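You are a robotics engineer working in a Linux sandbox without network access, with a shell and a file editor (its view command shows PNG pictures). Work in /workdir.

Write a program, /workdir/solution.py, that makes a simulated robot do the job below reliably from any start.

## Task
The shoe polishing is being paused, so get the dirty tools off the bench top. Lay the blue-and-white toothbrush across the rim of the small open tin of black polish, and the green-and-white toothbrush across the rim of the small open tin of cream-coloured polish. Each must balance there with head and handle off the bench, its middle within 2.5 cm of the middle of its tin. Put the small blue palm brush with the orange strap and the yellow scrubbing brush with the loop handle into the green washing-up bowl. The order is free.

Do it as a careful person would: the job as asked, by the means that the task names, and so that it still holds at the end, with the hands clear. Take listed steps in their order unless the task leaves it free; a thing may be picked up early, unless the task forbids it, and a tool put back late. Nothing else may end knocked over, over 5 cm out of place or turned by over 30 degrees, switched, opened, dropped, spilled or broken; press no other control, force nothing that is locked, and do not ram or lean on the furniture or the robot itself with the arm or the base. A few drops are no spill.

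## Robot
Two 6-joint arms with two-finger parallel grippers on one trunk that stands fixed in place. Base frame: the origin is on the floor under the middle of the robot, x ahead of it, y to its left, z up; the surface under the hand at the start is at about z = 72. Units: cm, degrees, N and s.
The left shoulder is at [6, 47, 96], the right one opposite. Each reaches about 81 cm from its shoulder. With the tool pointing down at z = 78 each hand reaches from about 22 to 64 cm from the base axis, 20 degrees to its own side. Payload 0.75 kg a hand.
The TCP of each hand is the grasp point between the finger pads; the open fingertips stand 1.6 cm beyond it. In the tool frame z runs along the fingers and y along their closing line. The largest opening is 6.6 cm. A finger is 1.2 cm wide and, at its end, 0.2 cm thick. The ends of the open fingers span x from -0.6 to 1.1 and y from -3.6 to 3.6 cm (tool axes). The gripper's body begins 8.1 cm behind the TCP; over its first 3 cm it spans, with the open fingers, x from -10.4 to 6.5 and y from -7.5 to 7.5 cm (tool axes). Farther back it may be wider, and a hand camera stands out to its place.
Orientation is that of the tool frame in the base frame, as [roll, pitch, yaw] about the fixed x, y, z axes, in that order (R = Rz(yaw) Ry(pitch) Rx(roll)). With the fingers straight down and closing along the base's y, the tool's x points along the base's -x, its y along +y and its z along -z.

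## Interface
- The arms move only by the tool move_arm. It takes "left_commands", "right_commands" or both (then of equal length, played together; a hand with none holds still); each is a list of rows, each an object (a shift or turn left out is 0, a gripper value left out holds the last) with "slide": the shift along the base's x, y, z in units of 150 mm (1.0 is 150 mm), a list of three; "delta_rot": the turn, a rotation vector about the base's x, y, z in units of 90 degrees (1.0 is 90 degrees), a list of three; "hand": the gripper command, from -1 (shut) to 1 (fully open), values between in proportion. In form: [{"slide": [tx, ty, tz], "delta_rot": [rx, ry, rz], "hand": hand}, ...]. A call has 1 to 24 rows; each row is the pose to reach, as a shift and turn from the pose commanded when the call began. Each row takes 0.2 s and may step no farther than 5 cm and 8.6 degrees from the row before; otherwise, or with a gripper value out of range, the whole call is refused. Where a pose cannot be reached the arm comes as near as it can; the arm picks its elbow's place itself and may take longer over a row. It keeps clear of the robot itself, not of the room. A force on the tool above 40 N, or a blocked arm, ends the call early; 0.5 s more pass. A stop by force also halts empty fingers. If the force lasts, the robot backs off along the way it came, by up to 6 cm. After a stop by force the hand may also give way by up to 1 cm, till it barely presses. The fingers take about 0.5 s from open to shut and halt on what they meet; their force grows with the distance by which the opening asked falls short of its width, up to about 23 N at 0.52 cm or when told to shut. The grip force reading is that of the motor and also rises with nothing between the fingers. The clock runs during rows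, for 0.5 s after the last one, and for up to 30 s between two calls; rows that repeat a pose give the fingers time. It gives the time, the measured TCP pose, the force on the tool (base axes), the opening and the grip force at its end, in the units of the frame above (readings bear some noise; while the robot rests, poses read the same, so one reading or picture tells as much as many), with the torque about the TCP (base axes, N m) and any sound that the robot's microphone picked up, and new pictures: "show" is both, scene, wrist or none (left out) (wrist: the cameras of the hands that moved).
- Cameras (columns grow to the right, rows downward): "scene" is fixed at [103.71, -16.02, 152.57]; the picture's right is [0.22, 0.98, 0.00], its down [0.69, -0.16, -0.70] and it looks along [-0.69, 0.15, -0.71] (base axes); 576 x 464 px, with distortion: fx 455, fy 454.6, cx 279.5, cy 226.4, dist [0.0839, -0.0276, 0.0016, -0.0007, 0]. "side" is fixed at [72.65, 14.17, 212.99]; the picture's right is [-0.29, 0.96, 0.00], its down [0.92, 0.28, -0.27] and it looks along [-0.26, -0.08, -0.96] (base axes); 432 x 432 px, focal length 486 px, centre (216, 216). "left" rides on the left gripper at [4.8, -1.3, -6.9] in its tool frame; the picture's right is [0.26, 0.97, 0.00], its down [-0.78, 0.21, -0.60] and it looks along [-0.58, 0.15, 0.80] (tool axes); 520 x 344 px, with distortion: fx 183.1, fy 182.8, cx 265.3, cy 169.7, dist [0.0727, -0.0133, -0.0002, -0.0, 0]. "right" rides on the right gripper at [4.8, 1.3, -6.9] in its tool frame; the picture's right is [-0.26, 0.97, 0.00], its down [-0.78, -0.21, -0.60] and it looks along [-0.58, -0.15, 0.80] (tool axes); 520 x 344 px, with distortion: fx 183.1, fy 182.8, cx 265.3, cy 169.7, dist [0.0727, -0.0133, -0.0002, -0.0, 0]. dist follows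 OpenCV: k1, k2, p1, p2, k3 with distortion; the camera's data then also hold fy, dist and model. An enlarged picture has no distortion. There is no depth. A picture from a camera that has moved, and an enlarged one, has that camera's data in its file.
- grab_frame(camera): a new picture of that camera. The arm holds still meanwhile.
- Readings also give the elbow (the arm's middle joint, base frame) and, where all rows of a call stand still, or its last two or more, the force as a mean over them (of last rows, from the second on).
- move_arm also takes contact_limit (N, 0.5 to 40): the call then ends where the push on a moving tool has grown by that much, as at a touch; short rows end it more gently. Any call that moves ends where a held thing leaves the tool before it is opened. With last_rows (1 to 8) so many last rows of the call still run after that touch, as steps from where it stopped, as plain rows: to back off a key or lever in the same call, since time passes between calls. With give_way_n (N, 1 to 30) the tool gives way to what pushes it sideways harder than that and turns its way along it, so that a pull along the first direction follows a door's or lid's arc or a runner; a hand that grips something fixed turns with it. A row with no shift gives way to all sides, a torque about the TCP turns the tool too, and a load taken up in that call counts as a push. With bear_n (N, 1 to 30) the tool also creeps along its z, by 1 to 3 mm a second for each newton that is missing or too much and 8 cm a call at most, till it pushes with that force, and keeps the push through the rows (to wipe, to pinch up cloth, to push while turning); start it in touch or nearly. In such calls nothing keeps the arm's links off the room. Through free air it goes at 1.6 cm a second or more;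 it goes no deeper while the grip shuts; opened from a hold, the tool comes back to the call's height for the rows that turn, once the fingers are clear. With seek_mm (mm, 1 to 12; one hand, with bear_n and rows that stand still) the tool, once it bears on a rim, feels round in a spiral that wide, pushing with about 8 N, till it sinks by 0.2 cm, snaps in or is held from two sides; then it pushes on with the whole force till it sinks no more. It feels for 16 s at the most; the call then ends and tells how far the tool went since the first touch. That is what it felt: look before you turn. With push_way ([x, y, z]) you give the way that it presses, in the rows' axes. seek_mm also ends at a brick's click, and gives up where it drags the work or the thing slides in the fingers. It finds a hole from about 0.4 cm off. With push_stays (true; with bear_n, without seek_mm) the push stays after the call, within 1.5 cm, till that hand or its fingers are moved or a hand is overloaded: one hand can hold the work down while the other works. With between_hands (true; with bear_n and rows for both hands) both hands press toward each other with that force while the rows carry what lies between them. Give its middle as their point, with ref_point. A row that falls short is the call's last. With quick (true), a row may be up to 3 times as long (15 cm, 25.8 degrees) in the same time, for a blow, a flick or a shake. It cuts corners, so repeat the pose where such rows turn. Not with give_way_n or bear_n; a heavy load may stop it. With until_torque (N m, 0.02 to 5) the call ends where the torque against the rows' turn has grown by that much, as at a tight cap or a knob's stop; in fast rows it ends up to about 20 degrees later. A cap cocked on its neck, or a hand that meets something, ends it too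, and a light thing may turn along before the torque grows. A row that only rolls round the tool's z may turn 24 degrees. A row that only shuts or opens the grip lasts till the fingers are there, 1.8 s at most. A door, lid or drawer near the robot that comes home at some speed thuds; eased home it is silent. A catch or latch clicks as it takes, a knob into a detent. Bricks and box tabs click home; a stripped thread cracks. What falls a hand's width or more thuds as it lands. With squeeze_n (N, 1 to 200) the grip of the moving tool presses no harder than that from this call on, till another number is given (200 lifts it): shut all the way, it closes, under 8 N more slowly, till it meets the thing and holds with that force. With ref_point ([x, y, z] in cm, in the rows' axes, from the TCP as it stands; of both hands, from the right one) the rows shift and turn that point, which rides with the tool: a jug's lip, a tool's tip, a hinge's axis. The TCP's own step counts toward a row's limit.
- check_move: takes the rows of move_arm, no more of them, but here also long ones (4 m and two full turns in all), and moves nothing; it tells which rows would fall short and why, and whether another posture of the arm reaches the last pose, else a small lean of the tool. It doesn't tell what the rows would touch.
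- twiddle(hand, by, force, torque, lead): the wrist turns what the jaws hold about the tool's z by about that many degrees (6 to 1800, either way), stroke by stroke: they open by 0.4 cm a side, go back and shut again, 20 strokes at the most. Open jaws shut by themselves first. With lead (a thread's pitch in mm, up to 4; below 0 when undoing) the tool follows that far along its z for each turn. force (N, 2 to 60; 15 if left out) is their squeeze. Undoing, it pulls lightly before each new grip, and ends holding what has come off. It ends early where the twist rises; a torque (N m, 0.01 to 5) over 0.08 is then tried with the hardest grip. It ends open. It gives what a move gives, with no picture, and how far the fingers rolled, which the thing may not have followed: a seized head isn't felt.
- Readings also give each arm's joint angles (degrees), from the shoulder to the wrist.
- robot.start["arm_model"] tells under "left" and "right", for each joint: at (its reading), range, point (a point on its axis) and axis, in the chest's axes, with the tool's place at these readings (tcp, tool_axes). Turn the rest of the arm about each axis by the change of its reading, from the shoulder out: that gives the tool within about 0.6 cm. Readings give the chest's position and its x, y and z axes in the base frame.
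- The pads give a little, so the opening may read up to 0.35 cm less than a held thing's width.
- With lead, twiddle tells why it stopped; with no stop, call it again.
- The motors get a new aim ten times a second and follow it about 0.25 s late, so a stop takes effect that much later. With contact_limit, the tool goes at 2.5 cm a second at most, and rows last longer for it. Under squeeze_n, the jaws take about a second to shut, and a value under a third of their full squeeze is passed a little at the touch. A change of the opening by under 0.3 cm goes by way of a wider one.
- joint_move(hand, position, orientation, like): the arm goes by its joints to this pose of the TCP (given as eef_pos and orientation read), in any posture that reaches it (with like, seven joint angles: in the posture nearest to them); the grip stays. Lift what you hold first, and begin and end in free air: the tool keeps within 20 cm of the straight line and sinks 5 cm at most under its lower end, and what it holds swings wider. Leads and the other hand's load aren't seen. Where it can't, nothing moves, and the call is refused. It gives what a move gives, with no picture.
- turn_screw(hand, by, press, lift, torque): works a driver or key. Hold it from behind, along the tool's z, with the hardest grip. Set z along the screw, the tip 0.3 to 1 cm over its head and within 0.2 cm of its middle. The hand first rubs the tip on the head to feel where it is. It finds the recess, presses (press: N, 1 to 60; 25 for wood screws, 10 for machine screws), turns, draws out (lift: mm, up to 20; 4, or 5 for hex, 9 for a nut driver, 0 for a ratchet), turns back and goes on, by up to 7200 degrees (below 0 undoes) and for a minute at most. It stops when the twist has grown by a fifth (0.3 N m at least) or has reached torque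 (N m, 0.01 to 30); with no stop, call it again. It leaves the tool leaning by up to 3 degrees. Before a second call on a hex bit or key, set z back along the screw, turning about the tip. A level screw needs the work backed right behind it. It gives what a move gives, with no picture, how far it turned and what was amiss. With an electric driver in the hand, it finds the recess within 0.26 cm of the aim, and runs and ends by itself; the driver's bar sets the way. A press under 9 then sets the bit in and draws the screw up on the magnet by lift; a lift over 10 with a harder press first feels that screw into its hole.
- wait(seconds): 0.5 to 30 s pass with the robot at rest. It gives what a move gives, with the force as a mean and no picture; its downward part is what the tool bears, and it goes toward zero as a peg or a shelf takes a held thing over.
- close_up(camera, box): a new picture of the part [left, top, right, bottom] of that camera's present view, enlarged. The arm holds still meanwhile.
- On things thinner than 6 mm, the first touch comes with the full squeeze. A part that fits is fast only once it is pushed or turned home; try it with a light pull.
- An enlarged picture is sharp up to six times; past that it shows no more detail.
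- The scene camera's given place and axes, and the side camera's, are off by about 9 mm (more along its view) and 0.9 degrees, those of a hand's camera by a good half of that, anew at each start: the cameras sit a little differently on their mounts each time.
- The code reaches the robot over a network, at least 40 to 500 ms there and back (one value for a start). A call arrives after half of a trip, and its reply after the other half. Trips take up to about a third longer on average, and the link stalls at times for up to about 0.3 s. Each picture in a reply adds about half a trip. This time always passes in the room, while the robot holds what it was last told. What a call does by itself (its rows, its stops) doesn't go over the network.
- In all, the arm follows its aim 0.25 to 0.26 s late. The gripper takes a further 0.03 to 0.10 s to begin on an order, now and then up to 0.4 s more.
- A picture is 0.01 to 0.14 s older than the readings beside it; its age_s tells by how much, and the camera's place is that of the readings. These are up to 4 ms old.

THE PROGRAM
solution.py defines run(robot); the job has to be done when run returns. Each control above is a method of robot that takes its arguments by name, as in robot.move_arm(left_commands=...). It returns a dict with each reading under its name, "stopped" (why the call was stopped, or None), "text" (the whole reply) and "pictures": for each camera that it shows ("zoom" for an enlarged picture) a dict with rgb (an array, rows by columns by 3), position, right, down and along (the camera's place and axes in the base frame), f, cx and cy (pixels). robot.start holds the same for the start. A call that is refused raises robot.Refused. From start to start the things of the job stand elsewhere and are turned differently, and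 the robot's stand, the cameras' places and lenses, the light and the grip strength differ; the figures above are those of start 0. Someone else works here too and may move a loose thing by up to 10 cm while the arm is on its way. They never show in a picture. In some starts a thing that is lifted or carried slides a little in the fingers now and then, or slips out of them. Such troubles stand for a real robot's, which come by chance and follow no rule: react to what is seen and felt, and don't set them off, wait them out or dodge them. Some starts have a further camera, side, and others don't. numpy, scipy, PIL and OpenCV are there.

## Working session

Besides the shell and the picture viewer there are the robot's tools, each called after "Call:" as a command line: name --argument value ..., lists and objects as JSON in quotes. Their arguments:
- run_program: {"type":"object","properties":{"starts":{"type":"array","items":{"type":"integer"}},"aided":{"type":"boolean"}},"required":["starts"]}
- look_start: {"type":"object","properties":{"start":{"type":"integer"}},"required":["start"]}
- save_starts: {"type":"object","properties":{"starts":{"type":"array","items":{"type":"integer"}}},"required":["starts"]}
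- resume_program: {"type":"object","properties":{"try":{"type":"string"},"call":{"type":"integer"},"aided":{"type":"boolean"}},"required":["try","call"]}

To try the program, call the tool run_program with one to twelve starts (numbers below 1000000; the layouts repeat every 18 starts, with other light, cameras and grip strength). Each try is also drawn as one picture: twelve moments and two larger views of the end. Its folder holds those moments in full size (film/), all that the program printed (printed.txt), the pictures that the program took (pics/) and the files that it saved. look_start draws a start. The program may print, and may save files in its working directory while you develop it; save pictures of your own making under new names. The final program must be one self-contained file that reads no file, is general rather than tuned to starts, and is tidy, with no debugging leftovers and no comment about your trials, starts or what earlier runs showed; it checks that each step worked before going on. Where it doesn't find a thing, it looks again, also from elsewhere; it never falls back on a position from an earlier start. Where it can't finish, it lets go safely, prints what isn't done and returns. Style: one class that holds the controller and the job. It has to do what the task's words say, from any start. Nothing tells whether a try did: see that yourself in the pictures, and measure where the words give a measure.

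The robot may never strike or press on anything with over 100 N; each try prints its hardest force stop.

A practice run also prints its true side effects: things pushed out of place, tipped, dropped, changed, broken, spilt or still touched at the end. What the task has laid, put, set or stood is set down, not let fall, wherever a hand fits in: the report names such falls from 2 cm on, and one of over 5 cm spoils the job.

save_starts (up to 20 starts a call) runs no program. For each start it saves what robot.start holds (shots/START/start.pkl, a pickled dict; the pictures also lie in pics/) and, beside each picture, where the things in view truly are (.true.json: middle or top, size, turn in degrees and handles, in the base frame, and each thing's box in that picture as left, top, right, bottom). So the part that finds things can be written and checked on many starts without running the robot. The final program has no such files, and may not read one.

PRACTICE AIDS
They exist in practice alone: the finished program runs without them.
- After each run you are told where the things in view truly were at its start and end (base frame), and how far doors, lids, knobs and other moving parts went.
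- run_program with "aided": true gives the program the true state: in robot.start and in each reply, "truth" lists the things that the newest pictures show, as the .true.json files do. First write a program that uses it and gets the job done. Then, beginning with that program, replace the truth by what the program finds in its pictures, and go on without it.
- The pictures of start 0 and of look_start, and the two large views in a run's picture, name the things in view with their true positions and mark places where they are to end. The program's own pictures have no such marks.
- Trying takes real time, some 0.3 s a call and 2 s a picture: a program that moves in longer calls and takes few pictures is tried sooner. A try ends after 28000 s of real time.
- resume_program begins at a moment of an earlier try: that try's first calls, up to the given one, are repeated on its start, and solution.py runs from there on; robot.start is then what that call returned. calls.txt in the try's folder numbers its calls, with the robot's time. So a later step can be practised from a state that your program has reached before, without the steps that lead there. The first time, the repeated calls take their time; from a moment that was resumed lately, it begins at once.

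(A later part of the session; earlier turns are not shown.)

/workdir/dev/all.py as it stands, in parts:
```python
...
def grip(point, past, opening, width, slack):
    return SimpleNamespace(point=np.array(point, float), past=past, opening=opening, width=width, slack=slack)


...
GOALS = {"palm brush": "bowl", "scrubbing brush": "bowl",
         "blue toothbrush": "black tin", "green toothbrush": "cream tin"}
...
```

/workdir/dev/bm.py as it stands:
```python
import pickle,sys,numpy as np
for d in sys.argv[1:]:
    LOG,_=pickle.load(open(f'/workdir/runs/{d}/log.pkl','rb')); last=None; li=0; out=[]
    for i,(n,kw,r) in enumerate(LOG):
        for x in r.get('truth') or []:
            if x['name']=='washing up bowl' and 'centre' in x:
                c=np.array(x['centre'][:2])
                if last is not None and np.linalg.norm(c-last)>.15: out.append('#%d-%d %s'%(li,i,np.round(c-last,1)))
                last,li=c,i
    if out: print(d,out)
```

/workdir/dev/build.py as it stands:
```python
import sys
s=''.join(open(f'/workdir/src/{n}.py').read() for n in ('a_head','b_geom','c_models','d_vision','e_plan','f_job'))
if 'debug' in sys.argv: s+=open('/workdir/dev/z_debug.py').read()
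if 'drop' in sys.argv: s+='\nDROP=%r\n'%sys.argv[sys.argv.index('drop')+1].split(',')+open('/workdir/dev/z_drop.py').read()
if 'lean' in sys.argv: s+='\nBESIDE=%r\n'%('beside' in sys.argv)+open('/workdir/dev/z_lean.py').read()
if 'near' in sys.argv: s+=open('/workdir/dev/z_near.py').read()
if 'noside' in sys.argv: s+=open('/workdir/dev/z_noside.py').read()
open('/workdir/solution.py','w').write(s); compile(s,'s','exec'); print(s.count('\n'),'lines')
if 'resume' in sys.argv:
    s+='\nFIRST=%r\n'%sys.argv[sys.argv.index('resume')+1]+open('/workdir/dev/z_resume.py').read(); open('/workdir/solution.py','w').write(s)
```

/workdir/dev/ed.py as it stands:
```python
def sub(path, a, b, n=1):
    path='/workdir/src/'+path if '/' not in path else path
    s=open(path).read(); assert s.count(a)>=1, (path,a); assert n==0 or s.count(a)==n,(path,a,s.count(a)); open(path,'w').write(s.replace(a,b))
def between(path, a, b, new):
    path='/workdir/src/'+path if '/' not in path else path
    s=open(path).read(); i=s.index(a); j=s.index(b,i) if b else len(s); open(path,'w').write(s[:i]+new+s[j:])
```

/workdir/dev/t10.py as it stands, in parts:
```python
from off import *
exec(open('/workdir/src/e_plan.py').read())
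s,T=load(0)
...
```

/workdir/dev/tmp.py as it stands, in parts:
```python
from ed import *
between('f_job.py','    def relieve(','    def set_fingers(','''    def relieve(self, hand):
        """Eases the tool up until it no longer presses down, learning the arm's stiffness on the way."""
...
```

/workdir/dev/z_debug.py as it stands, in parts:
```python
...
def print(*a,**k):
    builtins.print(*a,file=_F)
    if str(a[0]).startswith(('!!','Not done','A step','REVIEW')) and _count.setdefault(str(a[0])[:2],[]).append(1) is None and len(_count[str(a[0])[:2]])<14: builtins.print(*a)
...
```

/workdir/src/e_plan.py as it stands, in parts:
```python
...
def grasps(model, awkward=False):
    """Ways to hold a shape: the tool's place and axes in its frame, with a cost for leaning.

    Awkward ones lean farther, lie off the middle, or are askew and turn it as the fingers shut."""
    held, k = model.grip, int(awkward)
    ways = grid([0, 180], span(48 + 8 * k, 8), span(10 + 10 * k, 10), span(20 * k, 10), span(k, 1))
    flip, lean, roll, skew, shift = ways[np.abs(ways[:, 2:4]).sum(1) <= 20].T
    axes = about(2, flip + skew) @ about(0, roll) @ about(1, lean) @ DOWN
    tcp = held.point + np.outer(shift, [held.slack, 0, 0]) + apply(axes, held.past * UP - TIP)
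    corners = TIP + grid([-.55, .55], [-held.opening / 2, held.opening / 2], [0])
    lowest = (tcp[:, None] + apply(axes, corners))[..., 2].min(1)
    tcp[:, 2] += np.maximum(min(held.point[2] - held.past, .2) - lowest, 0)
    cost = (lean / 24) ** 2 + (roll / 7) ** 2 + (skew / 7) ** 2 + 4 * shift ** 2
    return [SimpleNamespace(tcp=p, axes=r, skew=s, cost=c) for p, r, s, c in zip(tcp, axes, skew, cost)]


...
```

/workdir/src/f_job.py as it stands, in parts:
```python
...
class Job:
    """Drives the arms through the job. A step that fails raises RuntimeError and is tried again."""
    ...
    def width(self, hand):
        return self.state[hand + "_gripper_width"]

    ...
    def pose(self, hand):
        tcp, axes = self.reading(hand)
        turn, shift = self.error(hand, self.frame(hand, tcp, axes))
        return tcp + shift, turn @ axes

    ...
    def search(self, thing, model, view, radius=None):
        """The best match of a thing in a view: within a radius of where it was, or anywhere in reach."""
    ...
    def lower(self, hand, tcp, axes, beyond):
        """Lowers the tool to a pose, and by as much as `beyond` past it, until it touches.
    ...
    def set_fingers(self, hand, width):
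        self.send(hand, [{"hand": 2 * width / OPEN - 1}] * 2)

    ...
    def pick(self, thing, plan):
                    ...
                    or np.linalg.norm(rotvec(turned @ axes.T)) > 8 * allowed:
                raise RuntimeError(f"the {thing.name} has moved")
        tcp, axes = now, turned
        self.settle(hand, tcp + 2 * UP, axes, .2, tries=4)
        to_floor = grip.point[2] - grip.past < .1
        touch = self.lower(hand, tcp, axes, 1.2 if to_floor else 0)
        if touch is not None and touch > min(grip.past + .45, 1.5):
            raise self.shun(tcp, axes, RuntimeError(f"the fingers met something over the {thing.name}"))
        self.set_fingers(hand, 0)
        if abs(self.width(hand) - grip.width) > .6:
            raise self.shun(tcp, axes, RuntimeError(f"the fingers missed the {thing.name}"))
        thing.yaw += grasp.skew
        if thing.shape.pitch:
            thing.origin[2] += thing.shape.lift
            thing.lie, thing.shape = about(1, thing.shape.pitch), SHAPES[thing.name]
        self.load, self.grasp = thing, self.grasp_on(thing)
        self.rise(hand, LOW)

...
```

```bash
cd /workdir && awk '/#105 send/{f=1} f' runs/027_start0/dbg.txt | grep -v "NOT SEEN" | cut -c1-168 | sed -n 1,92p; python3 dev/bm.py 027_start0 027_start6
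```

```text
!! #105 send slipped green toothbrush
      #106 t176.8 r n2 d[0 0 0] ->[51.55, -23.44, 79.15] F[-9.6, -3.1, 0.5] w2.41 
      #107 t178.5 r n5 d[-0.  0.  4.] ->[51.04, -23.6, 81.41] F[-2.5, -0.5, -8.3] w2.41 
      #108 t179.8 r n3 d[0.51 0.16 1.74] ->[51.76, -23.49, 83.26] F[1.4, 0.1, -8.6] w2.41 
      #109 t182.4 r n9 d[-2.72 -2.73 18.76] ->[50.16, -26.0, 102.28] F[1.1, -0.3, -8.1] w2.41 
      #110 t184.1 r n2 d[0 0 0] ->[50.16, -25.98, 102.32] F[-5.2, -1.9, -2.5] w6.58 
  #111 seen right green toothbrush [ 46.91 -19.92  72.  ] 196 q0.87 v0.98 c1.00  err [0.11 0.17] 2 tilt 11 z [71.9, 73.8] [ 0.56 -1.48 -0.67  0.07  0.01 -0.02]
PLAN green toothbrush right cream tin cost 30.4 take 28.2 [1.09 0.4  2.35] [-0.41 -0.31 -0.86] [ 53.89 -29.21  74.  ] 190
      #112 t187.5 r n2 d[0 0 0] ->[50.16, -25.96, 102.34] F[-6.5, -2.6, -3.7] w3.77 
      #113 t190.2 r n9 d[ -6.87   1.45 -16.25] ->[42.66, -24.33, 87.36] F[13.2, 7.8, -4.8] w3.77 
  #114 seen right green toothbrush [ 47.42 -20.01  72.  ] -163 q0.89 v0.88 c1.00  err [0.54 0.05] 2 tilt 11 z [71.9, 73.8] [-0.09 -1.63 -1.16  0.03 -0.01 -0.02]
      #115 t193.4 r n6 d[ 3.72  3.58 -8.99] ->[46.12, -21.19, 79.04] F[-9.6, -6.0, 7.7] w3.77 
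  #116 seen right green toothbrush [ 47.55 -19.9   72.  ] -163 q0.86 v0.82 c1.00  err [0.7  0.17] 1 tilt 11 z [71.9, 73.8] [ 0.04 -1.98 -1.28 -0.01 -0.01 -0.04]
      #117 t195.9 r n3 d[0.44 0.58 0.  ] ->[46.63, -20.69, 79.13] F[-12.0, -6.9, 4.4] w3.77 
      #118 t197.7 r n5 d[-0.07  0.08 -3.5 ] ->[46.72, -20.49, 75.75] F[-11.6, -4.6, 5.2] w3.77 
      #119 t199.0 r n3 d[-0.16 -0.12 -0.35] ->[46.78, -20.24, 75.61] F[2.0, -0.3, 5.1] w3.77 
      #120 t200.3 r n3 d[-0.22 -0.37 -0.35] ->[46.68, -20.6, 75.36] F[3.3, 0.9, 5.2] w3.77 
      #121 t201.6 r n3 d[-0.12 -0.01 -0.35] ->[46.58, -20.66, 75.03] F[3.7, 0.4, 4.8] w3.77 
      #122 t202.9 r n3 d[-0.02  0.05 -0.35] ->[46.4, -20.72, 74.54] F[-3.1, 0.3, 6.4] w3.77 
      #123 t204.2 r n3 d[ 0.16  0.11 -0.35] ->[46.43, -20.69, 74.36] F[-8.9, -5.9, 13.9] w3.77 
      #124 t205.5 r n3 d[-0.   0.   0.5] ->[46.41, -20.71, 74.34] F[1.8, 0.8, 0.7] w3.73 
      #125 t206.8 r n3 d[-0.    0.    0.21] ->[46.39, -20.73, 74.34] F[3.8, 1.5, -1.5] w3.73 
  #125 touch -0.023831405957821516
      #126 t208.1 r n2 d[0 0 0] ->[46.42, -20.77, 74.42] F[2.5, 1.1, -0.8] w0.02 
!! #126 pick  the fingers missed the green toothbrush
      #127 t209.4 r n2 d[0 0 0] ->[46.39, -20.8, 74.39] F[1.3, 1.8, -0.4] w2.41 
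      #128 t211.1 r n5 d[-0.  0.  4.] ->[46.16, -20.93, 77.13] F[11.6, 5.8, -10.3] w2.41 
      #129 t212.4 r n3 d[0.23 0.13 1.26] ->[46.42, -20.72, 78.42] F[10.5, 5.7, -9.9] w2.41 
PLAN green toothbrush right cream tin cost 32.1 take 27.0 [1.64 0.32 2.12] [-0.41 -0.31 -0.86] [ 54.08 -28.68  74.  ] 140
      #130 t214.8 r n2 d[0 0 0] ->[46.44, -20.62, 78.5] F[2.4, 1.6, 0.0] w3.81 
      #131 t216.3 r n4 d[-0.  0.  2.] ->[46.26, -20.81, 80.07] F[5.0, 3.6, -8.9] w3.81 
      #132 t221.4 r n22 d[-9.16 -6.    3.84] ->[37.25, -26.77, 84.66] F[10.4, 6.2, -4.8] w3.81 
      #133 t224.2 r n10 d[6.2  2.39 1.97] ->[43.47, -24.14, 86.66] F[13.3, 6.1, -4.5] w3.81 
  #134 seen right green toothbrush [ 46.96 -19.72  72.  ] -165 q0.90 v0.93 c1.00  err [ 0.69 -0.22] 2 tilt 11 z [71.9, 73.8] [-0.82 -2.41 -1.18  0.07 -0.09 -0.06]
      #135 t227.3 r n6 d[ 2.33  3.5  -8.48] ->[46.07, -20.67, 79.36] F[-6.7, -5.4, 6.6] w3.81 
  #136 seen right green toothbrush [ 47.21 -19.53  72.  ] -165 q0.89 v0.91 c1.00  err [ 0.6  -0.06] 2 tilt 11 z [71.9, 73.8] [-0.44 -2.46 -0.61  0.04 -0.24 -0.09]
      #137 t229.9 r n3 d[-0.41  0.33  0.  ] ->[45.7, -20.57, 79.18] F[-10.1, -6.2, 2.3] w3.81 
      #138 t231.2 r n3 d[-0.04  0.23  0.  ] ->[45.54, -20.31, 79.21] F[-11.7, -6.6, 3.6] w3.81 
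      #139 t232.9 r n5 d[ 0.12 -0.03 -3.5 ] ->[45.43, -20.26, 75.82] F[-9.2, -5.5, 7.4] w3.81 
      #140 t234.2 r n3 d[ 0.23 -0.08 -0.51] ->[45.71, -20.25, 75.25] F[-8.5, -4.7, 6.4] w3.81 
      #141 t235.5 r n3 d[-0.05 -0.09 -0.35] ->[45.77, -20.23, 75.0] F[-4.9, -2.4, 6.5] w3.81 
      #142 t236.8 r n3 d[-0.11 -0.11 -0.35] ->[45.86, -20.15, 74.85] F[1.6, 1.2, 4.9] w3.81 
      #143 t238.1 r n3 d[-0.2  -0.19 -0.35] ->[45.69, -20.26, 74.54] F[3.2, 1.7, 4.0] w3.81 
      #144 t239.4 r n3 d[-0.03 -0.08 -0.35] ->[45.53, -20.44, 74.13] F[-5.2, -1.9, 7.9] w3.76 
      #145 t240.7 r n3 d[ 0.13  0.1  -0.35] ->[45.66, -20.38, 74.13] F[-11.9, -6.3, 17.2] w3.79 
      #146 t242.0 r n3 d[0.   0.   0.58] ->[45.63, -20.42, 74.1] F[-2.6, 0.5, 4.4] w3.67 
      #147 t243.4 r n3 d[0.   0.   0.43] ->[45.59, -20.5, 74.12] F[2.9, 3.5, -2.2] w3.70 
  #147 touch -0.07708674472837629
      #148 t244.7 r n2 d[0 0 0] ->[45.55, -20.63, 74.17] F[-0.6, 1.1, -0.6] w0.00 
!! #148 pick  the fingers missed the green toothbrush
      #149 t246.0 r n2 d[0 0 0] ->[45.57, -20.65, 74.16] F[1.7, 1.2, 2.0] w2.41 
      #150 t247.7 r n5 d[0. 0. 4.] ->[45.38, -20.72, 76.84] F[10.5, 6.9, -11.2] w2.41 
      #151 t249.0 r n3 d[0.19 0.07 1.32] ->[45.68, -20.6, 78.34] F[11.6, 7.0, -9.4] w2.41 
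PLAN green toothbrush right cream tin cost 48.6 take 47.6 [1.09 0.4  2.35] [-0.41 -0.31 -0.86] [ 53.85 -28.98  74.  ] 180
      #152 t251.5 r n2 d[0 0 0] ->[45.69, -20.49, 78.45] F[1.9, 1.8, 1.2] w3.80 
      #153 t253.1 r n4 d[0. 0. 2.] ->[45.63, -20.68, 80.3] F[8.7, 5.2, -9.6] w3.80 
      #154 t258.2 r n22 d[ -2.62 -10.17   3.8 ] ->[42.88, -30.8, 84.38] F[8.4, 5.4, -5.3] w3.80 
      #155 t260.9 r n10 d[0.48 6.86 2.06] ->[43.63, -23.8, 86.44] F[12.9, 6.4, -5.3] w3.80 
  #156 seen right green toothbrush [ 47.35 -19.61  72.  ] -166 q0.89 v0.89 c1.00  err [ 0.59 -0.14] 4 tilt 0 z [72.0, 73.7] [-0.59 -1.93 -0.02  0.01 -0.17 -0.07]
      #157 t264.1 r n6 d[ 2.63  3.52 -8.02] ->[46.16, -20.49, 79.44] F[-10.0, -6.3, 6.6] w3.80 
  #158 seen right green toothbrush [ 47.38 -19.56  72.  ] -166 q0.85 v0.80 c1.00  err [ 0.61 -0.07] 4 tilt 0 z [72.0, 73.7] [-0.46 -2.05  0.31 -0.04 -0.22 -0.09]
      #159 t266.6 r n3 d[0.14 0.34 0.  ] ->[46.46, -20.13, 79.51] F[-11.3, -7.9, 4.7] w3.80 
      #160 t268.2 r n5 d[-0.16 -0.02 -3.5 ] ->[46.77, -19.62, 77.65] F[-13.4, -9.1, 21.5] w3.80 
      #161 t269.6 r n3 d[0.  0.  0.7] ->[46.69, -19.67, 77.63] F[-8.0, -4.4, 11.3] w3.80 
      #162 t270.9 r n3 d[0.   0.   0.96] ->[46.49, -19.85, 77.57] F[0.7, 2.4, 0.4] w3.80 
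      #163 t272.2 r n3 d[0.   0.   0.32] ->[46.4, -19.96, 77.55] F[1.0, 1.0, -1.0] w3.80 
      #164 t273.5 r n3 d[0.   0.   0.24] ->[46.35, -20.04, 77.54] F[5.6, 3.8, -4.0] w3.80 
  #164 touch 3.2140636842213723
!! #164 pick  the fingers met something over the green toothbrush
      #165 t275.2 r n5 d[0. 0. 4.] ->[45.95, -20.28, 80.69] F[5.6, 3.6, -10.3] w3.80 
      #166 t276.5 r n3 d[0.4  0.24 0.85] ->[46.33, -20.05, 81.38] F[7.1, 4.1, -7.5] w3.80 
PLAN green toothbrush right cream tin cost 69.3 take 67.5 [1.09 0.4  2.35] [-0.41 -0.31 -0.86] [ 53.86 -28.95  74.  ] 180
      #167 t277.8 r n2 d[0 0 0] ->[46.36, -20.04, 81.43] F[5.5, 3.2, -7.2] w3.80 
      #168 t279.4 r n4 d[0. 0. 2.] ->[46.27, -20.13, 83.22] F[-0.3, 0.5, -10.0] w3.80 
      #169 t281.1 r n5 d[-2.72 -3.72  2.94] ->[44.01, -23.38, 86.88] F[11.3, 6.6, -6.5] w3.80 
  #170 seen right green toothbrush [ 47.18 -19.68  72.  ] 195 q0.89 v0.81 c1.00  err [ 0.6  -0.07] 3 tilt 0 z [72.0, 73.7] [-0.49 -2.09  0.17 -0.03 -0.21 -0.09]
      #171 t284.2 r n6 d[ 2.27  3.23 -8.45] ->[46.03, -20.3, 79.52] F[-10.6, -5.7, 4.8] w3.80 
  #172 seen right green toothbrush [ 47.3  -19.65  72.  ] -166 q0.86 v0.80 c1.00  err [ 0.6  -0.07] 3 tilt 0 z [72.0, 73.7] [-0.48 -2.07  0.33 -0.04 -0.22 -0.08]
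      #173 t286.6 r n3 d[0.25 0.16 0.  ] ->[46.22, -20.04, 79.62] F[-10.9, -4.4, 4.8] w3.80 
      #174 t288.4 r n5 d[ 0.06 -0.1  -3.5 ] ->[46.35, -20.21, 76.19] F[-6.1, -2.9, 6.8] w3.80 
      #175 t289.7 r n3 d[-0.07  0.07 -0.66] ->[46.25, -20.42, 75.47] F[-7.6, -4.5, 8.1] w3.80 
      #176 t291.0 r n3 d[ 0.03  0.28 -0.35] ->[46.3, -19.99, 75.19] F[-6.0, -3.5, 8.2] w3.80 
      #177 t292.3 r n3 d[-0.02 -0.15 -0.35] ->[46.24, -20.16, 74.68] F[-10.5, -6.7, 6.4] w3.80 
      #178 t293.6 r n3 d[ 0.04  0.02 -0.35] ->[46.4, -20.06, 74.44] F[-6.2, -3.0, 6.4] w3.80 
      #179 t294.9 r n3 d[-0.12 -0.08 -0.35] ->[46.43, -20.0, 74.37] F[-3.2, -2.1, 8.7] w3.80 
      #180 t296.2 r n3 d[ 0.    0.   -0.35] ->[46.45, -20.02, 74.34] F[-15.2, -7.2, 14.2] w3.75 
      #181 t297.5 r n3 d[0.   0.   0.51] ->[46.44, -20.05, 74.33] F[-7.7, -2.1, 6.0] w3.74 
      #182 t298.8 r n3 d[0.   0.   0.65] ->[46.39, -20.11, 74.31] F[4.4, 4.1, -4.2] w3.73 
  #182 touch -0.08859421889890484
      #183 t300.1 r n2 d[0 0 0] ->[46.34, -20.24, 74.36] F[1.6, 0.9, -1.5] w0.00 
!! #183 pick  the fingers missed the green toothbrush
      #184 t301.5 r n2 d[0 0 0] ->[46.28, -20.16, 74.37] F[5.9, 2.7, -1.8] w2.42 
027_start0 ['#246-247 [0.2 0.3]']
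027_start6 ['#23-24 [-0.2 -0.2]', '#24-25 [-0.1 -0.8]']
```

```bash
cd /workdir && awk '/#98 place/{f=1} f' runs/027_start4/dbg.txt | grep -v "NOT SEEN" | grep -v "^      #" | cut -c1-168 | sed -n 1,30p; echo; awk '/#138 place/{f=1} f' runs/027_start7/dbg.txt | grep -v "NOT SEEN" | grep -v "^      #" | cut -c1-168 | sed -n 1,22p
```

```text
!! #98 place lost green toothbrush
  #103 seen right green toothbrush [ 48.72 -21.29  72.  ] -117 q0.88 v1.00 c1.00  err [-0.01 -0.21] 1 tilt 11 z [71.9, 73.8] [ 3.37  1.62  0.88 -0.07 -0.02  0.03]
PLAN green toothbrush right cream tin cost 17.1 take 17.1 [-3.47 -0.07  1.91] [-0.3   0.12 -0.95] [ 52.62 -22.63  74.  ] 240
  #107 seen right green toothbrush [ 48.45 -20.26  72.  ] -115 q0.89 v0.99 c1.00  err [0.05 0.14] 1 tilt 11 z [71.9, 73.8] [ 2.35  1.44  0.4  -0.13 -0.22  0.04]
  #109 seen right green toothbrush [ 48.21 -20.35  72.  ] -114 q0.84 v1.00 c1.00  err [-0.08  0.23] 2 tilt 11 z [71.9, 73.8] [ 2.76  1.63  0.73 -0.09 -0.32  0.05]
  #117 touch 0.46262933774386283
!! #118 pick  the fingers missed the green toothbrush
PLAN green toothbrush right cream tin cost 28.7 take 28.7 [-3.47 -0.07  1.91] [-0.3   0.12 -0.95] [ 52.5  -22.43  74.  ] 240
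  #125 seen right green toothbrush [ 48.51 -20.4   72.  ] -115 q0.87 v1.00 c0.99  err [-0.26  0.24] 2 tilt 0 z [72.0, 73.7] [ 2.77  1.86  0.82 -0.09 -0.28  0.04]
  #127 seen right green toothbrush [ 48.34 -20.34  72.  ] -115 q0.84 v1.00 c1.00  err [-0.25  0.28] 1 tilt 0 z [72.0, 73.7] [ 2.81  1.79  1.   -0.11 -0.31  0.05]
  #141 touch 0.10201680536138724
!! #142 pick  the fingers missed the green toothbrush
PLAN green toothbrush right cream tin cost 43.7 take 43.7 [-3.47 -0.07  1.91] [-0.3   0.12 -0.95] [ 52.48 -22.41  74.  ] 240
  #149 seen right green toothbrush [ 49.07 -20.36  72.  ] -115 q0.81 v1.00 c0.99  err [-1.19  0.7 ] 2 tilt 84 z [71.8, 73.7] [ 3.76  2.61  1.43 -0.11 -0.19  0.03]
  #151 seen right green toothbrush [ 48.71 -20.4   72.  ] -115 q0.75 v1.00 c0.98  err [-1.11  0.7 ] 2 tilt 84 z [71.8, 73.7] [ 3.58  2.38  1.49 -0.18 -0.13  0.03]
  #161 touch 0.12214937015080807
  picked, width 0.97
  spot cost 0.0 [ 52.59 -22.49  74.  ] 250
  #168 load right at [ 52.82 -22.39  79.74] w 0.98 err [-1.08  0.71] 4 tilt 79 z [79.7, 81.9]
  #169 load scene at [ 52.82 -22.39  79.74] w 0.98 err [-1.08  0.71] 4 tilt 79 z [79.6, 81.9]
  #169 seen scene cream tin [ 53.32 -23.13  72.  ] 0 q0.93 v0.41 c1.00  err [-0.03  0.93] 0 tilt 0 z [72.0, 74.0] [ 0.19 -0.75 -0.63  0.05  0.64 -0.71]
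  spot cost 0.0 [ 52.67 -22.63  74.  ] 250
  #181 touch -0.15527056753133195
  #185 seen right green toothbrush [ 52.83 -22.97  74.  ] -114 q0.65 v1.00 c0.90  err [-0.77  0.63] 0 tilt 84 z [73.3, 75.9] [ 3.07  2.15  1.31 -0.13 -0.14  0.03]
== #185 green toothbrush done t 276.5 cpu 27
  #192 seen side black tin [49.62 37.39 72.  ] -0 q0.87 v0.76 c1.00  err [-0.11  0.42] -0 tilt 0 z [72.0, 74.0] [-0.04 -0.18  0.08  0.05 -0.    0.  ]
  #192 seen scene blue toothbrush [49.37 37.02 74.  ] -110 q0.86 v1.00 c1.00  err [-0.05  0.51] -0 tilt 4 z [73.9, 75.7] [ 0.18 -0.75 -0.63  0.05  0.63 -0.73]
  #192 seen scene cream tin [ 52.91 -22.83  72.  ] 0 q0.94 v0.81 c1.00  err [0.09 0.89] 0 tilt 0 z [72.0, 74.0] [ 0.18 -0.76 -0.59  0.02  0.75 -0.8 ]
  #192 seen scene green toothbrush [ 53.22 -22.97  74.  ] -114 q0.76 v1.00 c0.95  err [-0.56  0.61] -0 tilt 84 z [73.3, 75.9] [ 0.17 -0.75 -0.62 -0.01  0.75 -0.81]
REVIEW []

!! #138 place lost green toothbrush
  #142 seen right green toothbrush [ 62.76 -24.8   74.  ] -130 q0.85 v1.00 c1.00  err [0.71 0.37] -3 tilt 11 z [71.9, 73.8] [-1.1  -2.55 -2.15  0.06  0.23  0.  ]
PLAN green toothbrush right cream tin cost 3.4 take 3.4 [-1.41 -0.2   2.11] [-0.41  0.16 -0.9 ] [ 60.38 -23.01  74.  ] 230
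  #145 seen right green toothbrush [ 65.02 -25.04  72.  ] -131 q0.89 v0.64 c1.00  err [0.87 0.25] -3 tilt 11 z [71.9, 73.8] [-0.97 -1.84 -2.15 -0.03  0.24 -0.03]
!! #145 pick  the way to the green toothbrush has changed
PLAN green toothbrush right cream tin cost 26.9 take 26.9 [-3.77 -0.12  1.81] [-0.5   0.18 -0.85] [ 60.42 -23.02  74.  ] 230
  #148 seen right green toothbrush [ 64.47 -25.37  72.  ] -132 q0.86 v0.61 c1.00  err [0.86 0.13] -3 tilt 11 z [71.9, 73.8] [-0.78 -1.84 -2.21  0.    0.31 -0.04]
  #150 seen right green toothbrush TOPPLED-11 [ 63.34 -24.69  72.  ] 222 q0.74 v0.55 c0.99  err [-0.26  0.51] -9 tilt 11 z [71.9, 73.8] [-0.77 -1.81 -2.17  0.    0.3  -
!! #150 pick  the green toothbrush has moved
PLAN green toothbrush right cream tin cost 4.5 take 4.5 [-1.2  -0.09  2.44] [-0.28  0.17 -0.95] [ 60.42 -23.06  74.  ] 230
  #156 seen right green toothbrush [ 64.13 -25.06  72.  ] 229 q0.87 v1.00 c0.99  err [0.53 0.14] -2 tilt 11 z [71.9, 73.8] [-1.6  -2.66 -2.    0.15  0.1  -0.08]
!! #156 pick  the green toothbrush has moved
PLAN green toothbrush right cream tin cost 29.6 take 29.6 [-3.22 -0.01  1.8 ] [-0.55 -0.05 -0.84] [ 60.31 -23.05  74.  ] 230
  #159 seen right green toothbrush [ 64.5  -24.89  72.  ] 228 q0.88 v0.53 c1.00  err [0.76 0.23] -2 tilt 11 z [71.9, 73.8] [-1.57 -2.87 -1.5   0.11  0.11 -0.07]
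  #161 seen right green toothbrush [ 64.08 -25.13  72.  ] 230 q0.91 v0.57 c1.00  err [0.61 0.15] -2 tilt 11 z [71.9, 73.8] [-1.64 -2.4  -1.52  0.2   0.15 -0.13]
  #171 touch 0.17006760615903715
  picked, width 1.39
  spot cost 0.0 [ 60.19 -23.06  74.  ] 220
  #178 load right at [ 60.4  -22.93  80.14] w 1.39 err [ 1.2  -0.43] -2 tilt 9 z [79.7, 82.2]
  #179 load scene at [ 60.4  -22.93  80.14] w 1.39 err [ 1.2  -0.43] -2 tilt 9 z [79.7, 82.2]
  #179 seen scene cream tin [ 59.   -22.02  72.  ] -0 q0.92 v0.22 c1.00  err [ 1.55 -0.6 ] -0 tilt 0 z [72.0, 74.0] [-0.66 -0.05  0.36  0.58 -1.07  1.11]
  spot cost 0.0 [ 60.09 -22.99  74.  ] 220
```

```bash
cd /workdir/dev && cat > e1.py <<'E'
from ed import *
sub('f_job.py','''        self.set_fingers(hand, 0)
        if abs(self.width(hand) - grip.width) > .6:
''','''        if to_floor and abs(axes[2, 1]) > .12:      # leaning sideways, the tips rise off the bench as they shut
            self.set_fingers(hand, grip.width + .9)
            self.lower(hand, self.pose(hand)[0], axes, .8)
        self.set_fingers(hand, 0)
        if abs(self.width(hand) - grip.width) > .6:
''')
E
python3 e1.py; cat > z_roll.py <<'E'

# ---- development: toothbrushes only, taken with a sideways lean, twice
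_g=grasps; _wt=Job.ways_to_take
def _rng(self):
    if not hasattr(self,'rng'): self.rng=np.random.default_rng(int(abs(sum(self.robot.start['left_eef_pos'])+sum(self.robot.start['pictures']['scene']['position']))*1000))
    return self.rng
_kind={}
def _wt2(self,hand,thing,awkward=False):
    global grasps
    want=_kind.setdefault(thing.name,.3 if _rng(self).random()<.7 else .16)
    grasps=lambda model,awkward: [w for w in _g(model,True) if abs(abs(w.axes[2,1])-want)<.06]
    try: return _wt(self,hand,thing,True)
    finally: grasps=_g
Job.ways_to_take=_wt2
_pk=Job.pick
def _pk2(self,t,p):
    print('!! ROLL',t.name,'%.2f'%p.grasp.axes[2,1]); return _pk(self,t,p)
Job.pick=_pk2
del GOALS['palm brush'], GOALS['scrubbing brush']
E
sed -i "s|^if 'near' in sys.argv.*|&\nif 'roll' in sys.argv: s+=open('/workdir/dev/z_roll.py').read()|" build.py; cd .. && python3 dev/build.py debug roll noside
```

```text
1561 lines
```

Call:
run_program --starts '[0,4,8,9,10,13,15]' --aided true

```text
start 0: the program ran to its end; ended at 149 s after 93 calls; force stops 0; side effects: none; picture: runs/028_start0/film.png
truly, at the start (base frame, cm): toothbrush middle [41.6, 25.9, 72.8], turned -90.0 degrees; tin of black polish middle [48.0, 38.3, 73.0], turned 102.0 degrees; toothbrush middle [42.9, -40.1, 72.8], turned -90.0 degrees; tin of clear polish middle [54.3, -29.2, 73.0], turned -44.0 degrees; blue palm brush middle [34.0, 40.1, 73.4], turned -28.0 degrees; washing up bowl middle [38.8, -3.0, 79.5], turned 175.0 degrees; scrubbing brush middle [32.7, -33.6, 76.2], turned -47.0 degrees
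truly, at the end (base frame, cm): toothbrush middle [47.7, 37.5, 74.8], turned -71.0 degrees; tin of black polish middle [48.1, 38.3, 73.0], turned 102.0 degrees; toothbrush middle [54.9, -29.3, 74.8], turned 10.0 degrees; tin of clear polish middle [54.3, -29.2, 73.0], turned -44.0 degrees; blue palm brush middle [34.0, 40.1, 73.4], turned -28.0 degrees; washing up bowl middle [38.8, -3.0, 79.5], turned 175.0 degrees; scrubbing brush middle [32.7, -33.6, 76.2], turned -47.0 degrees; shoe cleaner spray trigger middle [56.0, -48.1, 90.0], turned to -0.0 degrees (shut 0.0, open 20.0); shoe cleaner spray middle [57.0, -51.0, 83.2], turned -70.0 degrees; sponge middle [60.0, -40.0, 73.6]
truly, parts that move: shoe cleaner spray trigger turns from 0 (shut) to 20 (open) degrees: -0 at the start, -0 to -0 on the way, -0 at the end
!! ROLL blue toothbrush 0.34
!! ROLL green toothbrush -0.17
REVIEW []

start 4: the program ran to its end; ended at 382 s after 253 calls; force stops 0; side effects: none; picture: runs/028_start4/film.png
truly, at the start (base frame, cm): toothbrush middle [42.8, 43.7, 72.8], turned -90.0 degrees; tin of black polish middle [49.8, 36.8, 73.0], turned 68.0 degrees; toothbrush middle [41.5, -26.6, 72.8], turned -90.0 degrees; tin of clear polish middle [52.8, -22.2, 73.0], turned -173.0 degrees; blue palm brush middle [35.1, 29.3, 73.4], turned 136.0 degrees; washing up bowl middle [41.6, 0.8, 79.5], turned -179.0 degrees; scrubbing brush middle [28.2, -22.6, 76.2], turned 133.0 degrees
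truly, at the end (base frame, cm): toothbrush middle [48.9, 37.6, 74.8], turned -110.0 degrees; tin of black polish middle [49.9, 36.8, 73.0], turned 68.0 degrees; toothbrush middle [51.3, -23.1, 74.8], turned -110.0 degrees; tin of clear polish middle [52.8, -22.2, 73.0], turned -174.0 degrees; blue palm brush middle [35.1, 29.3, 73.4], turned 136.0 degrees; washing up bowl middle [41.6, 0.8, 79.5], turned -179.0 degrees; scrubbing brush middle [28.2, -22.6, 76.2], turned 133.0 degrees; shoe cleaner spray trigger middle [56.0, -43.1, 90.0], turned to -0.0 degrees (shut 0.0, open 20.0); shoe cleaner spray middle [57.0, -46.0, 83.2], turned -70.0 degrees; sponge middle [60.0, -35.0, 73.6]
truly, parts that move: shoe cleaner spray trigger turns from 0 (shut) to 20 (open) degrees: -0 at the start, -0 to -0 on the way, -0 at the end
!! ROLL blue toothbrush 0.34
!! #26 send slipped blue toothbrush
!! ROLL blue toothbrush 0.34
!! #37 pick  the blue toothbrush has moved
!! ROLL blue toothbrush 0.34
!! #62 pick  the fingers missed the blue toothbrush
!! ROLL blue toothbrush -0.34
!! ROLL green toothbrush 0.34
!! #134 pick  the fingers missed the green toothbrush
!! ROLL green toothbrush -0.34
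!! #166 pick  the fingers missed the green toothbrush
!! ROLL green toothbrush 0.34
!! #199 send slipped green toothbrush
REVIEW []

start 8: the program ran to its end; ended at 149 s after 94 calls; force stops 0; side effects: none; picture: runs/028_start8/film.png
truly, at the start (base frame, cm): toothbrush middle [36.9, 43.8, 72.8], turned -90.0 degrees; tin of black polish middle [52.6, 36.2, 73.0], turned -59.0 degrees; toothbrush middle [40.7, -37.1, 72.8], turned -90.0 degrees; tin of clear polish middle [49.0, -20.8, 73.0], turned -65.0 degrees; blue palm brush middle [27.9, 35.2, 73.4], turned 151.0 degrees; washing up bowl middle [36.8, 5.5, 79.5], turned -179.0 degrees; scrubbing brush middle [31.6, -36.4, 76.2], turned -91.0 degrees
truly, at the end (base frame, cm): toothbrush middle [51.9, 35.8, 74.8], turned -101.0 degrees; tin of black polish middle [52.6, 36.2, 73.0], turned -59.0 degrees; toothbrush middle [47.6, -21.1, 74.8], turned -132.0 degrees; tin of clear polish middle [48.8, -21.0, 73.0], turned -65.0 degrees; blue palm brush middle [27.9, 35.2, 73.4], turned 151.0 degrees; washing up bowl middle [36.8, 5.5, 79.5], turned -179.0 degrees; scrubbing brush middle [31.6, -36.4, 76.2], turned -91.0 degrees; shoe cleaner spray trigger middle [55.9, -43.1, 90.0], turned to -0.0 degrees (shut 0.0, open 20.0); shoe cleaner spray middle [57.0, -46.0, 83.2], turned -70.0 degrees; sponge middle [60.0, -35.0, 73.6]
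truly, parts that move: shoe cleaner spray trigger turns from 0 (shut) to 20 (open) degrees: -0 at the start, -0 to -0 on the way, -0 at the end
!! ROLL blue toothbrush -0.34
!! ROLL green toothbrush 0.34
REVIEW []

start 9: the program ran to its end; ended at 232 s after 153 calls; force stops 0; side effects: none; picture: runs/028_start9/film.png
truly, at the start (base frame, cm): toothbrush middle [45.1, 39.1, 72.8], turned -90.0 degrees; tin of black polish middle [52.0, 32.4, 73.0], turned 114.0 degrees; toothbrush middle [45.2, -28.7, 72.8], turned -90.0 degrees; tin of clear polish middle [62.4, -22.4, 73.0], turned 163.0 degrees; blue palm brush middle [36.8, 33.3, 73.4], turned 20.0 degrees; washing up bowl middle [38.2, 3.2, 79.5], turned -168.0 degrees; scrubbing brush middle [32.2, -23.1, 76.2], turned 168.0 degrees; bamboo lacing stick middle [62.0, 17.5, 72.2], turned 65.0 degrees
truly, at the end (base frame, cm): toothbrush middle [51.2, 31.9, 74.8], turned -98.0 degrees; tin of black polish middle [52.0, 32.4, 73.0], turned 114.0 degrees; toothbrush middle [61.7, -22.4, 74.8], turned -91.0 degrees; tin of clear polish middle [62.3, -22.4, 73.0], turned 163.0 degrees; blue palm brush middle [36.8, 33.3, 73.4], turned 20.0 degrees; washing up bowl middle [38.2, 3.2, 79.5], turned -168.0 degrees; scrubbing brush middle [32.2, -23.1, 76.2], turned 168.0 degrees; shoe cleaner spray trigger middle [55.9, -48.1, 90.0], turned to -0.0 degrees (shut 0.0, open 20.0); shoe cleaner spray middle [57.0, -51.0, 83.2], turned -70.0 degrees; sponge middle [60.0, -40.0, 73.6]
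truly, parts that move: shoe cleaner spray trigger turns from 0 (shut) to 20 (open) degrees: -0 at the start, -0 to -0 on the way, -0 at the end
!! ROLL blue toothbrush 0.17
!! ROLL green toothbrush 0.34
!! #71 pick  the fingers missed the green toothbrush
!! ROLL green toothbrush -0.34
!! #101 pick  the fingers missed the green toothbrush
!! ROLL green toothbrush 0.34
REVIEW []

start 10: the program ran to its end; ended at 227 s after 133 calls; force stops 0; side effects: toothbrush was dropped, not set down; picture: runs/028_start10/film.png
truly, at the start (base frame, cm): toothbrush middle [38.8, 35.0, 72.8], turned -90.0 degrees; tin of black polish middle [52.1, 21.1, 73.0], turned -49.0 degrees; toothbrush middle [50.7, -40.7, 72.8], turned -90.0 degrees; tin of clear polish middle [61.6, -22.5, 73.0], turned 26.0 degrees; blue palm brush middle [29.0, 31.4, 73.4], turned 171.0 degrees; washing up bowl middle [38.4, -0.1, 79.5], turned 178.0 degrees; scrubbing brush middle [44.0, -34.7, 76.2], turned -99.0 degrees
truly, at the end (base frame, cm): toothbrush middle [51.2, 20.5, 74.8], turned -90.0 degrees; tin of black polish middle [52.1, 21.1, 73.0], turned -49.0 degrees; toothbrush middle [61.6, -23.0, 74.8], turned -8.0 degrees; tin of clear polish middle [61.5, -22.6, 73.0], turned 25.0 degrees; blue palm brush middle [29.0, 31.4, 73.4], turned 171.0 degrees; washing up bowl middle [38.4, -0.1, 79.5], turned 178.0 degrees; scrubbing brush middle [39.9, -30.2, 76.2], turned -97.0 degrees; shoe cleaner spray trigger middle [55.9, -53.1, 90.0], turned to -0.0 degrees (shut 0.0, open 20.0); shoe cleaner spray middle [57.0, -56.0, 83.2], turned -70.0 degrees; sponge middle [60.0, -45.0, 73.6]
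truly, parts that move: shoe cleaner spray trigger turns from 0 (shut) to 20 (open) degrees: -0 at the start, -0 to -0 on the way, -0 at the end
!! ROLL blue toothbrush 0.17
!! ROLL green toothbrush -0.34
!! #78 send slipped green toothbrush
!! ROLL green toothbrush 0.34
REVIEW []

start 13: the program ran to its end; ended at 134 s after 94 calls; force stops 0; side effects: none; picture: runs/028_start13/film.png
truly, at the start (base frame, cm): toothbrush middle [46.6, 43.5, 72.8], turned -90.0 degrees; tin of black polish middle [56.8, 36.9, 73.0], turned -128.0 degrees; toothbrush middle [45.7, -28.7, 72.8], turned -90.0 degrees; tin of clear polish middle [60.9, -22.1, 73.0], turned 171.0 degrees; blue palm brush middle [31.1, 29.6, 73.4], turned 81.0 degrees; washing up bowl middle [43.1, 3.2, 79.5], turned -15.0 degrees; scrubbing brush middle [33.6, -33.8, 76.2], turned 137.0 degrees; shoe cleaner spray trigger middle [61.0, -43.1, 90.0], turned to -0.0 degrees (shut 0.0, open 20.0)
truly, at the end (base frame, cm): toothbrush middle [57.2, 36.1, 74.8], turned -51.0 degrees; tin of black polish middle [56.8, 37.0, 73.0], turned -128.0 degrees; toothbrush middle [61.0, -22.6, 74.8], turned -39.0 degrees; tin of clear polish middle [60.6, -22.1, 73.0], turned 171.0 degrees; blue palm brush middle [31.1, 29.6, 73.4], turned 81.0 degrees; washing up bowl middle [43.1, 3.2, 79.5], turned -15.0 degrees; scrubbing brush middle [33.6, -33.8, 76.2], turned 137.0 degrees; shoe cleaner spray trigger middle [61.0, -43.1, 90.0], turned to -0.0 degrees (shut 0.0, open 20.0); shoe cleaner spray middle [62.0, -46.0, 83.2], turned -70.0 degrees
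truly, parts that move: shoe cleaner spray trigger turns from 0 (shut) to 20 (open) degrees: -0 at the start, -0 to -0 on the way, -0 at the end
!! ROLL blue toothbrush 0.34
!! ROLL green toothbrush -0.34
REVIEW []

start 15: the program ran to its end; ended at 135 s after 94 calls; force stops 0; side effects: none; picture: runs/028_start15/film.png
truly, at the start (base frame, cm): toothbrush middle [46.2, 42.6, 72.8], turned -90.0 degrees; tin of black polish middle [53.9, 34.8, 73.0], turned -11.0 degrees; toothbrush middle [45.4, -43.3, 72.8], turned -90.0 degrees; tin of clear polish middle [57.8, -25.5, 73.0], turned 95.0 degrees; blue palm brush middle [38.1, 37.6, 73.4], turned -153.0 degrees; washing up bowl middle [34.5, 3.2, 79.5], turned 96.0 degrees; scrubbing brush middle [29.9, -32.5, 76.2], turned 129.0 degrees; bamboo lacing stick middle [62.0, 17.5, 72.2], turned 65.0 degrees
truly, at the end (base frame, cm): toothbrush middle [53.3, 34.2, 74.8], turned -100.0 degrees; tin of black polish middle [54.0, 34.8, 73.0], turned -12.0 degrees; toothbrush middle [56.2, -25.1, 74.8], turned -132.0 degrees; tin of clear polish middle [57.8, -25.3, 73.0], turned 95.0 degrees; blue palm brush middle [38.1, 37.6, 73.4], turned -153.0 degrees; washing up bowl middle [34.5, 3.2, 79.5], turned 96.0 degrees; scrubbing brush middle [29.9, -32.5, 76.2], turned 129.0 degrees; shoe cleaner spray trigger middle [55.9, -48.1, 90.0], turned to -0.0 degrees (shut 0.0, open 20.0); shoe cleaner spray middle [57.0, -51.0, 83.2], turned -70.0 degrees; sponge middle [60.0, -40.0, 73.6]
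truly, parts that move: shoe cleaner spray trigger turns from 0 (shut) to 20 (open) degrees: -0 at the start, -0 to -0 on the way, -0 at the end
!! ROLL blue toothbrush 0.17
!! ROLL green toothbrush -0.34
REVIEW []
```

```bash
cd /workdir && cat runs/028_start10/printed.txt | tail -5; grep -v "NOT SEEN" runs/028_start10/dbg.txt | awk '/#5[89] /{f=1} f' | sed -n 1,34p | cut -c1-160; for d in runs/028_* runs/027_*; do echo -n "$d: "; grep -E "picked, width|slipped|missed" $d/dbg.txt | sed 's/  picked, width //; s/.*slipped.*/SLIP/; s/.*missed.*/miss/' | tr '\n' ' '; echo; done
```

```text
!! ROLL blue toothbrush 0.17
!! ROLL green toothbrush -0.34
!! #78 send slipped green toothbrush
!! ROLL green toothbrush 0.34
REVIEW []
      #58 t107.0 r n3 d[-0.   -0.02 -0.35] ->[50.76, -39.54, 74.9] F[-19.4, -5.2, 5.1] w3.81 
      #59 t108.5 r n3 d[ 0.11  0.01 -0.35] ->[50.84, -39.52, 74.6] F[-17.8, -5.2, 5.5] w3.81 
      #60 t109.9 r n3 d[ 0.03 -0.01 -0.35] ->[50.94, -39.52, 74.37] F[-19.8, -5.6, 7.4] w3.77 
      #61 t111.3 r n3 d[-0.07 -0.01 -0.35] ->[50.99, -39.52, 74.34] F[-17.2, -3.3, 11.3] w3.69 
      #62 t112.7 r n3 d[ 0.   -0.    0.43] ->[50.99, -39.52, 74.35] F[-6.1, -1.2, 6.8] w3.69 
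      #63 t114.1 r n3 d[ 0.   -0.    0.69] ->[50.95, -39.52, 74.37] F[2.4, 0.8, -0.1] w3.78 
      #64 t115.5 r n3 d[ 0.   -0.    0.29] ->[50.85, -39.55, 74.44] F[1.7, 0.4, -3.2] w3.84 
  #64 touch 0.005914346433769424
      #65 t117.2 r n2 d[0 0 0] ->[50.8, -39.56, 74.41] F[10.9, 3.4, -2.8] w2.21 
      #66 t118.6 r n3 d[ 0.   -0.   -0.35] ->[50.84, -39.54, 74.09] F[18.9, 5.8, -2.5] w2.16 
      #67 t120.0 r n3 d[-0.04 -0.02 -0.35] ->[50.84, -39.55, 74.09] F[8.6, 2.7, 1.3] w2.15 
      #68 t121.4 r n3 d[-0.04 -0.01 -0.35] ->[50.84, -39.54, 74.1] F[-13.4, -4.2, 4.1] w2.15 
      #69 t122.8 r n3 d[-0.04 -0.02 -0.35] ->[50.86, -39.54, 74.09] F[-6.7, -0.9, 8.0] w2.16 
      #70 t124.3 r n3 d[ 0.   -0.   -0.35] ->[50.89, -39.54, 74.07] F[-22.4, -5.8, 12.3] w2.11 
      #71 t125.7 r n3 d[ 0.   -0.    0.46] ->[50.86, -39.54, 74.09] F[-14.5, -3.5, 6.0] w2.18 
      #72 t127.1 r n3 d[ 0.   -0.    0.65] ->[50.79, -39.55, 74.13] F[-4.1, -0.7, -0.4] w2.21 
      #73 t128.5 r n3 d[ 0.   -0.    0.27] ->[50.76, -39.54, 74.15] F[9.2, 2.0, -3.9] w2.21 
  #73 touch -0.33993304884359077
      #74 t129.9 r n2 d[0 0 0] ->[50.6, -39.58, 74.21] F[0.4, 1.3, 1.6] w1.10 
      #75 t131.8 r n5 d[ 0. -0.  4.] ->[50.55, -39.61, 77.3] F[17.5, 3.8, -8.3] w1.10 
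      #76 t133.2 r n3 d[0.05 0.03 0.91] ->[50.63, -39.54, 78.14] F[13.8, 3.1, -8.1] w1.10 
  picked, width 1.1
  spot cost 0.9 [ 62.1  -22.79  74.  ] 10
      #77 t135.9 r n9 d[ 0. -0. 12.] ->[50.87, -39.41, 89.98] F[-2.8, -1.0, -7.6] w1.10 
      #78 t140.3 r n18 d[ 9.67 16.41  0.16] ->[60.65, -23.38, 91.31] F[17.8, 11.1, 3.2] w0.01 stopped in row 18 (right hand): the held thing left the tool; the 
!! #78 send slipped green toothbrush
      #79 t141.7 r n2 d[0 0 0] ->[60.56, -23.55, 91.31] F[-14.5, -8.6, -4.6] w2.39 
      #80 t144.2 r n8 d[-10.38  -4.71  10.7 ] ->[50.73, -28.01, 101.8] F[20.7, 10.6, 4.4] w2.39 
      #81 t145.6 r n2 d[0 0 0] ->[50.71, -28.04, 101.8] F[19.0, 8.2, 3.5] w6.57 
  #82 seen right green toothbrush [ 60.97 -30.62  72.  ] 340 q0.82 v1.00 c1.00  err [-0.11  0.11] -1 tilt 11 z [71.9, 73.8] [ 0.48  0.31  2.52  0.03  0.05 -0.01
PLAN green toothbrush right cream tin cost 10.5 take 10.5 [-1.46 -0.4   2.25] [ 0.14  0.34 -0.93] [ 62.08 -22.95  74.  ] 350
!! ROLL green toothbrush 0.34
      #83 t149.6 r n2 d[0 0 0] ->[50.64, -28.1, 101.83] F[9.0, 3.9, -1.7] w3.76 
      #84 t152.5 r n10 d[  6.67  -5.1  -15.19] ->[56.98, -33.28, 88.4] F[3.1, 1.7, 5.7] w3.76 
runs/028_start0: 1.17 1.21 
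runs/028_start10: 1.29 1.1 SLIP 1.27 
runs/028_start13: 1.29 1.13 
runs/028_start15: 1.25 1.26 
runs/028_start4: SLIP miss 1.28 miss miss SLIP 1.16 
runs/028_start8: 1.2 1.19 
runs/028_start9: 1.28 miss miss 1.03 
runs/027_start0: 1.28 0.97 1.3 SLIP miss miss miss miss miss miss miss 1.31 
runs/027_start1: 1.26 1.39 1.24 1.41 
runs/027_start2: 1.28 1.07 1.28 1.42 
runs/027_start3: 1.24 0.97 1.24 0.99 
runs/027_start4: 1.24 1.38 1.18 miss miss 0.97 
runs/027_start5: 1.21 1.39 1.24 1.01 
runs/027_start6: 1.29 0.98 SLIP 1.27 1.23 1.42 
runs/027_start7: 1.27 1.38 1.23 SLIP 1.24 1.39 
```

```bash
cd /workdir && python3 - <<'E'
import sys; sys.path.insert(0,'dev')
from ed import *
sub('e_plan.py','''    cost = (lean / 24) ** 2 + (roll / 7) ** 2 + (skew / 7) ** 2 + 4 * shift ** 2
''','''    cost = (lean / 24) ** 2 + (roll / 7) ** 2 + (skew / 7) ** 2 + 4 * shift ** 2
    cost += 20 * (np.abs(roll) > 10) * (held.width < 2)     # the very tips hold a thin thing poorly
''')
import re,glob,numpy as np
H=[]
for d in sorted(glob.glob('runs/0[01]9_*')+glob.glob('runs/013_*')+glob.glob('runs/02[056]_*')):
    if '019' in d: continue
    L=open(d+'/dbg.txt').read().split('\n'); cur=None; top=0; held=False
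    for i,l in enumerate(L):
        if l.startswith('PLAN'): cur=' '.join(l.split()[1:3])
        if 'picked, width' in l: held=True; top=0
        m=re.search(r'->\[([-\d.]+), ([-\d.]+), ([-\d.]+)\]',l)
        if m:
            p=np.array(m.groups(),float)
            if held: top=max(top,p[2])
        if held and (' touch' in l or 'slipped' in l):
            held=False
            if 'tooth' in cur: H.append(top-74)
        if 'send slipped' in l:
            s=next((x for x in L[i:] if 'seen' in x and cur in x),'')
            m2=re.search(r'\[ *([-\d.]+) +([-\d.]+) +([-\d.]+) *\]',s)
            print(d[5:],cur,'tcp',p,'landed',m2 and m2.groups())
print(len(H),np.percentile(H,[10,25,50,75,90,100]).round(1))
E
```

```text
013_start36 green toothbrush tcp [ 54.79 -27.67  82.29] landed ('38.67', '12.75', '72.')
020_start55 green toothbrush tcp [ 32.54 -32.93  87.01] landed ('28.36', '-32.46', '72.')
020_start55 green toothbrush tcp [ 27.23 -30.57  77.94] landed ('26.18', '-30.08', '72.')
025_start61 green toothbrush tcp [ 46.85 -28.18  76.97] landed ('46.19', '-28.64', '72.')
026_start69 green toothbrush tcp [ 57.55 -23.93  77.29] landed ('63.6', '-26.67', '72.')
114 [ 8.   8.2  8.8 12.2 20.5 29.4]
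```

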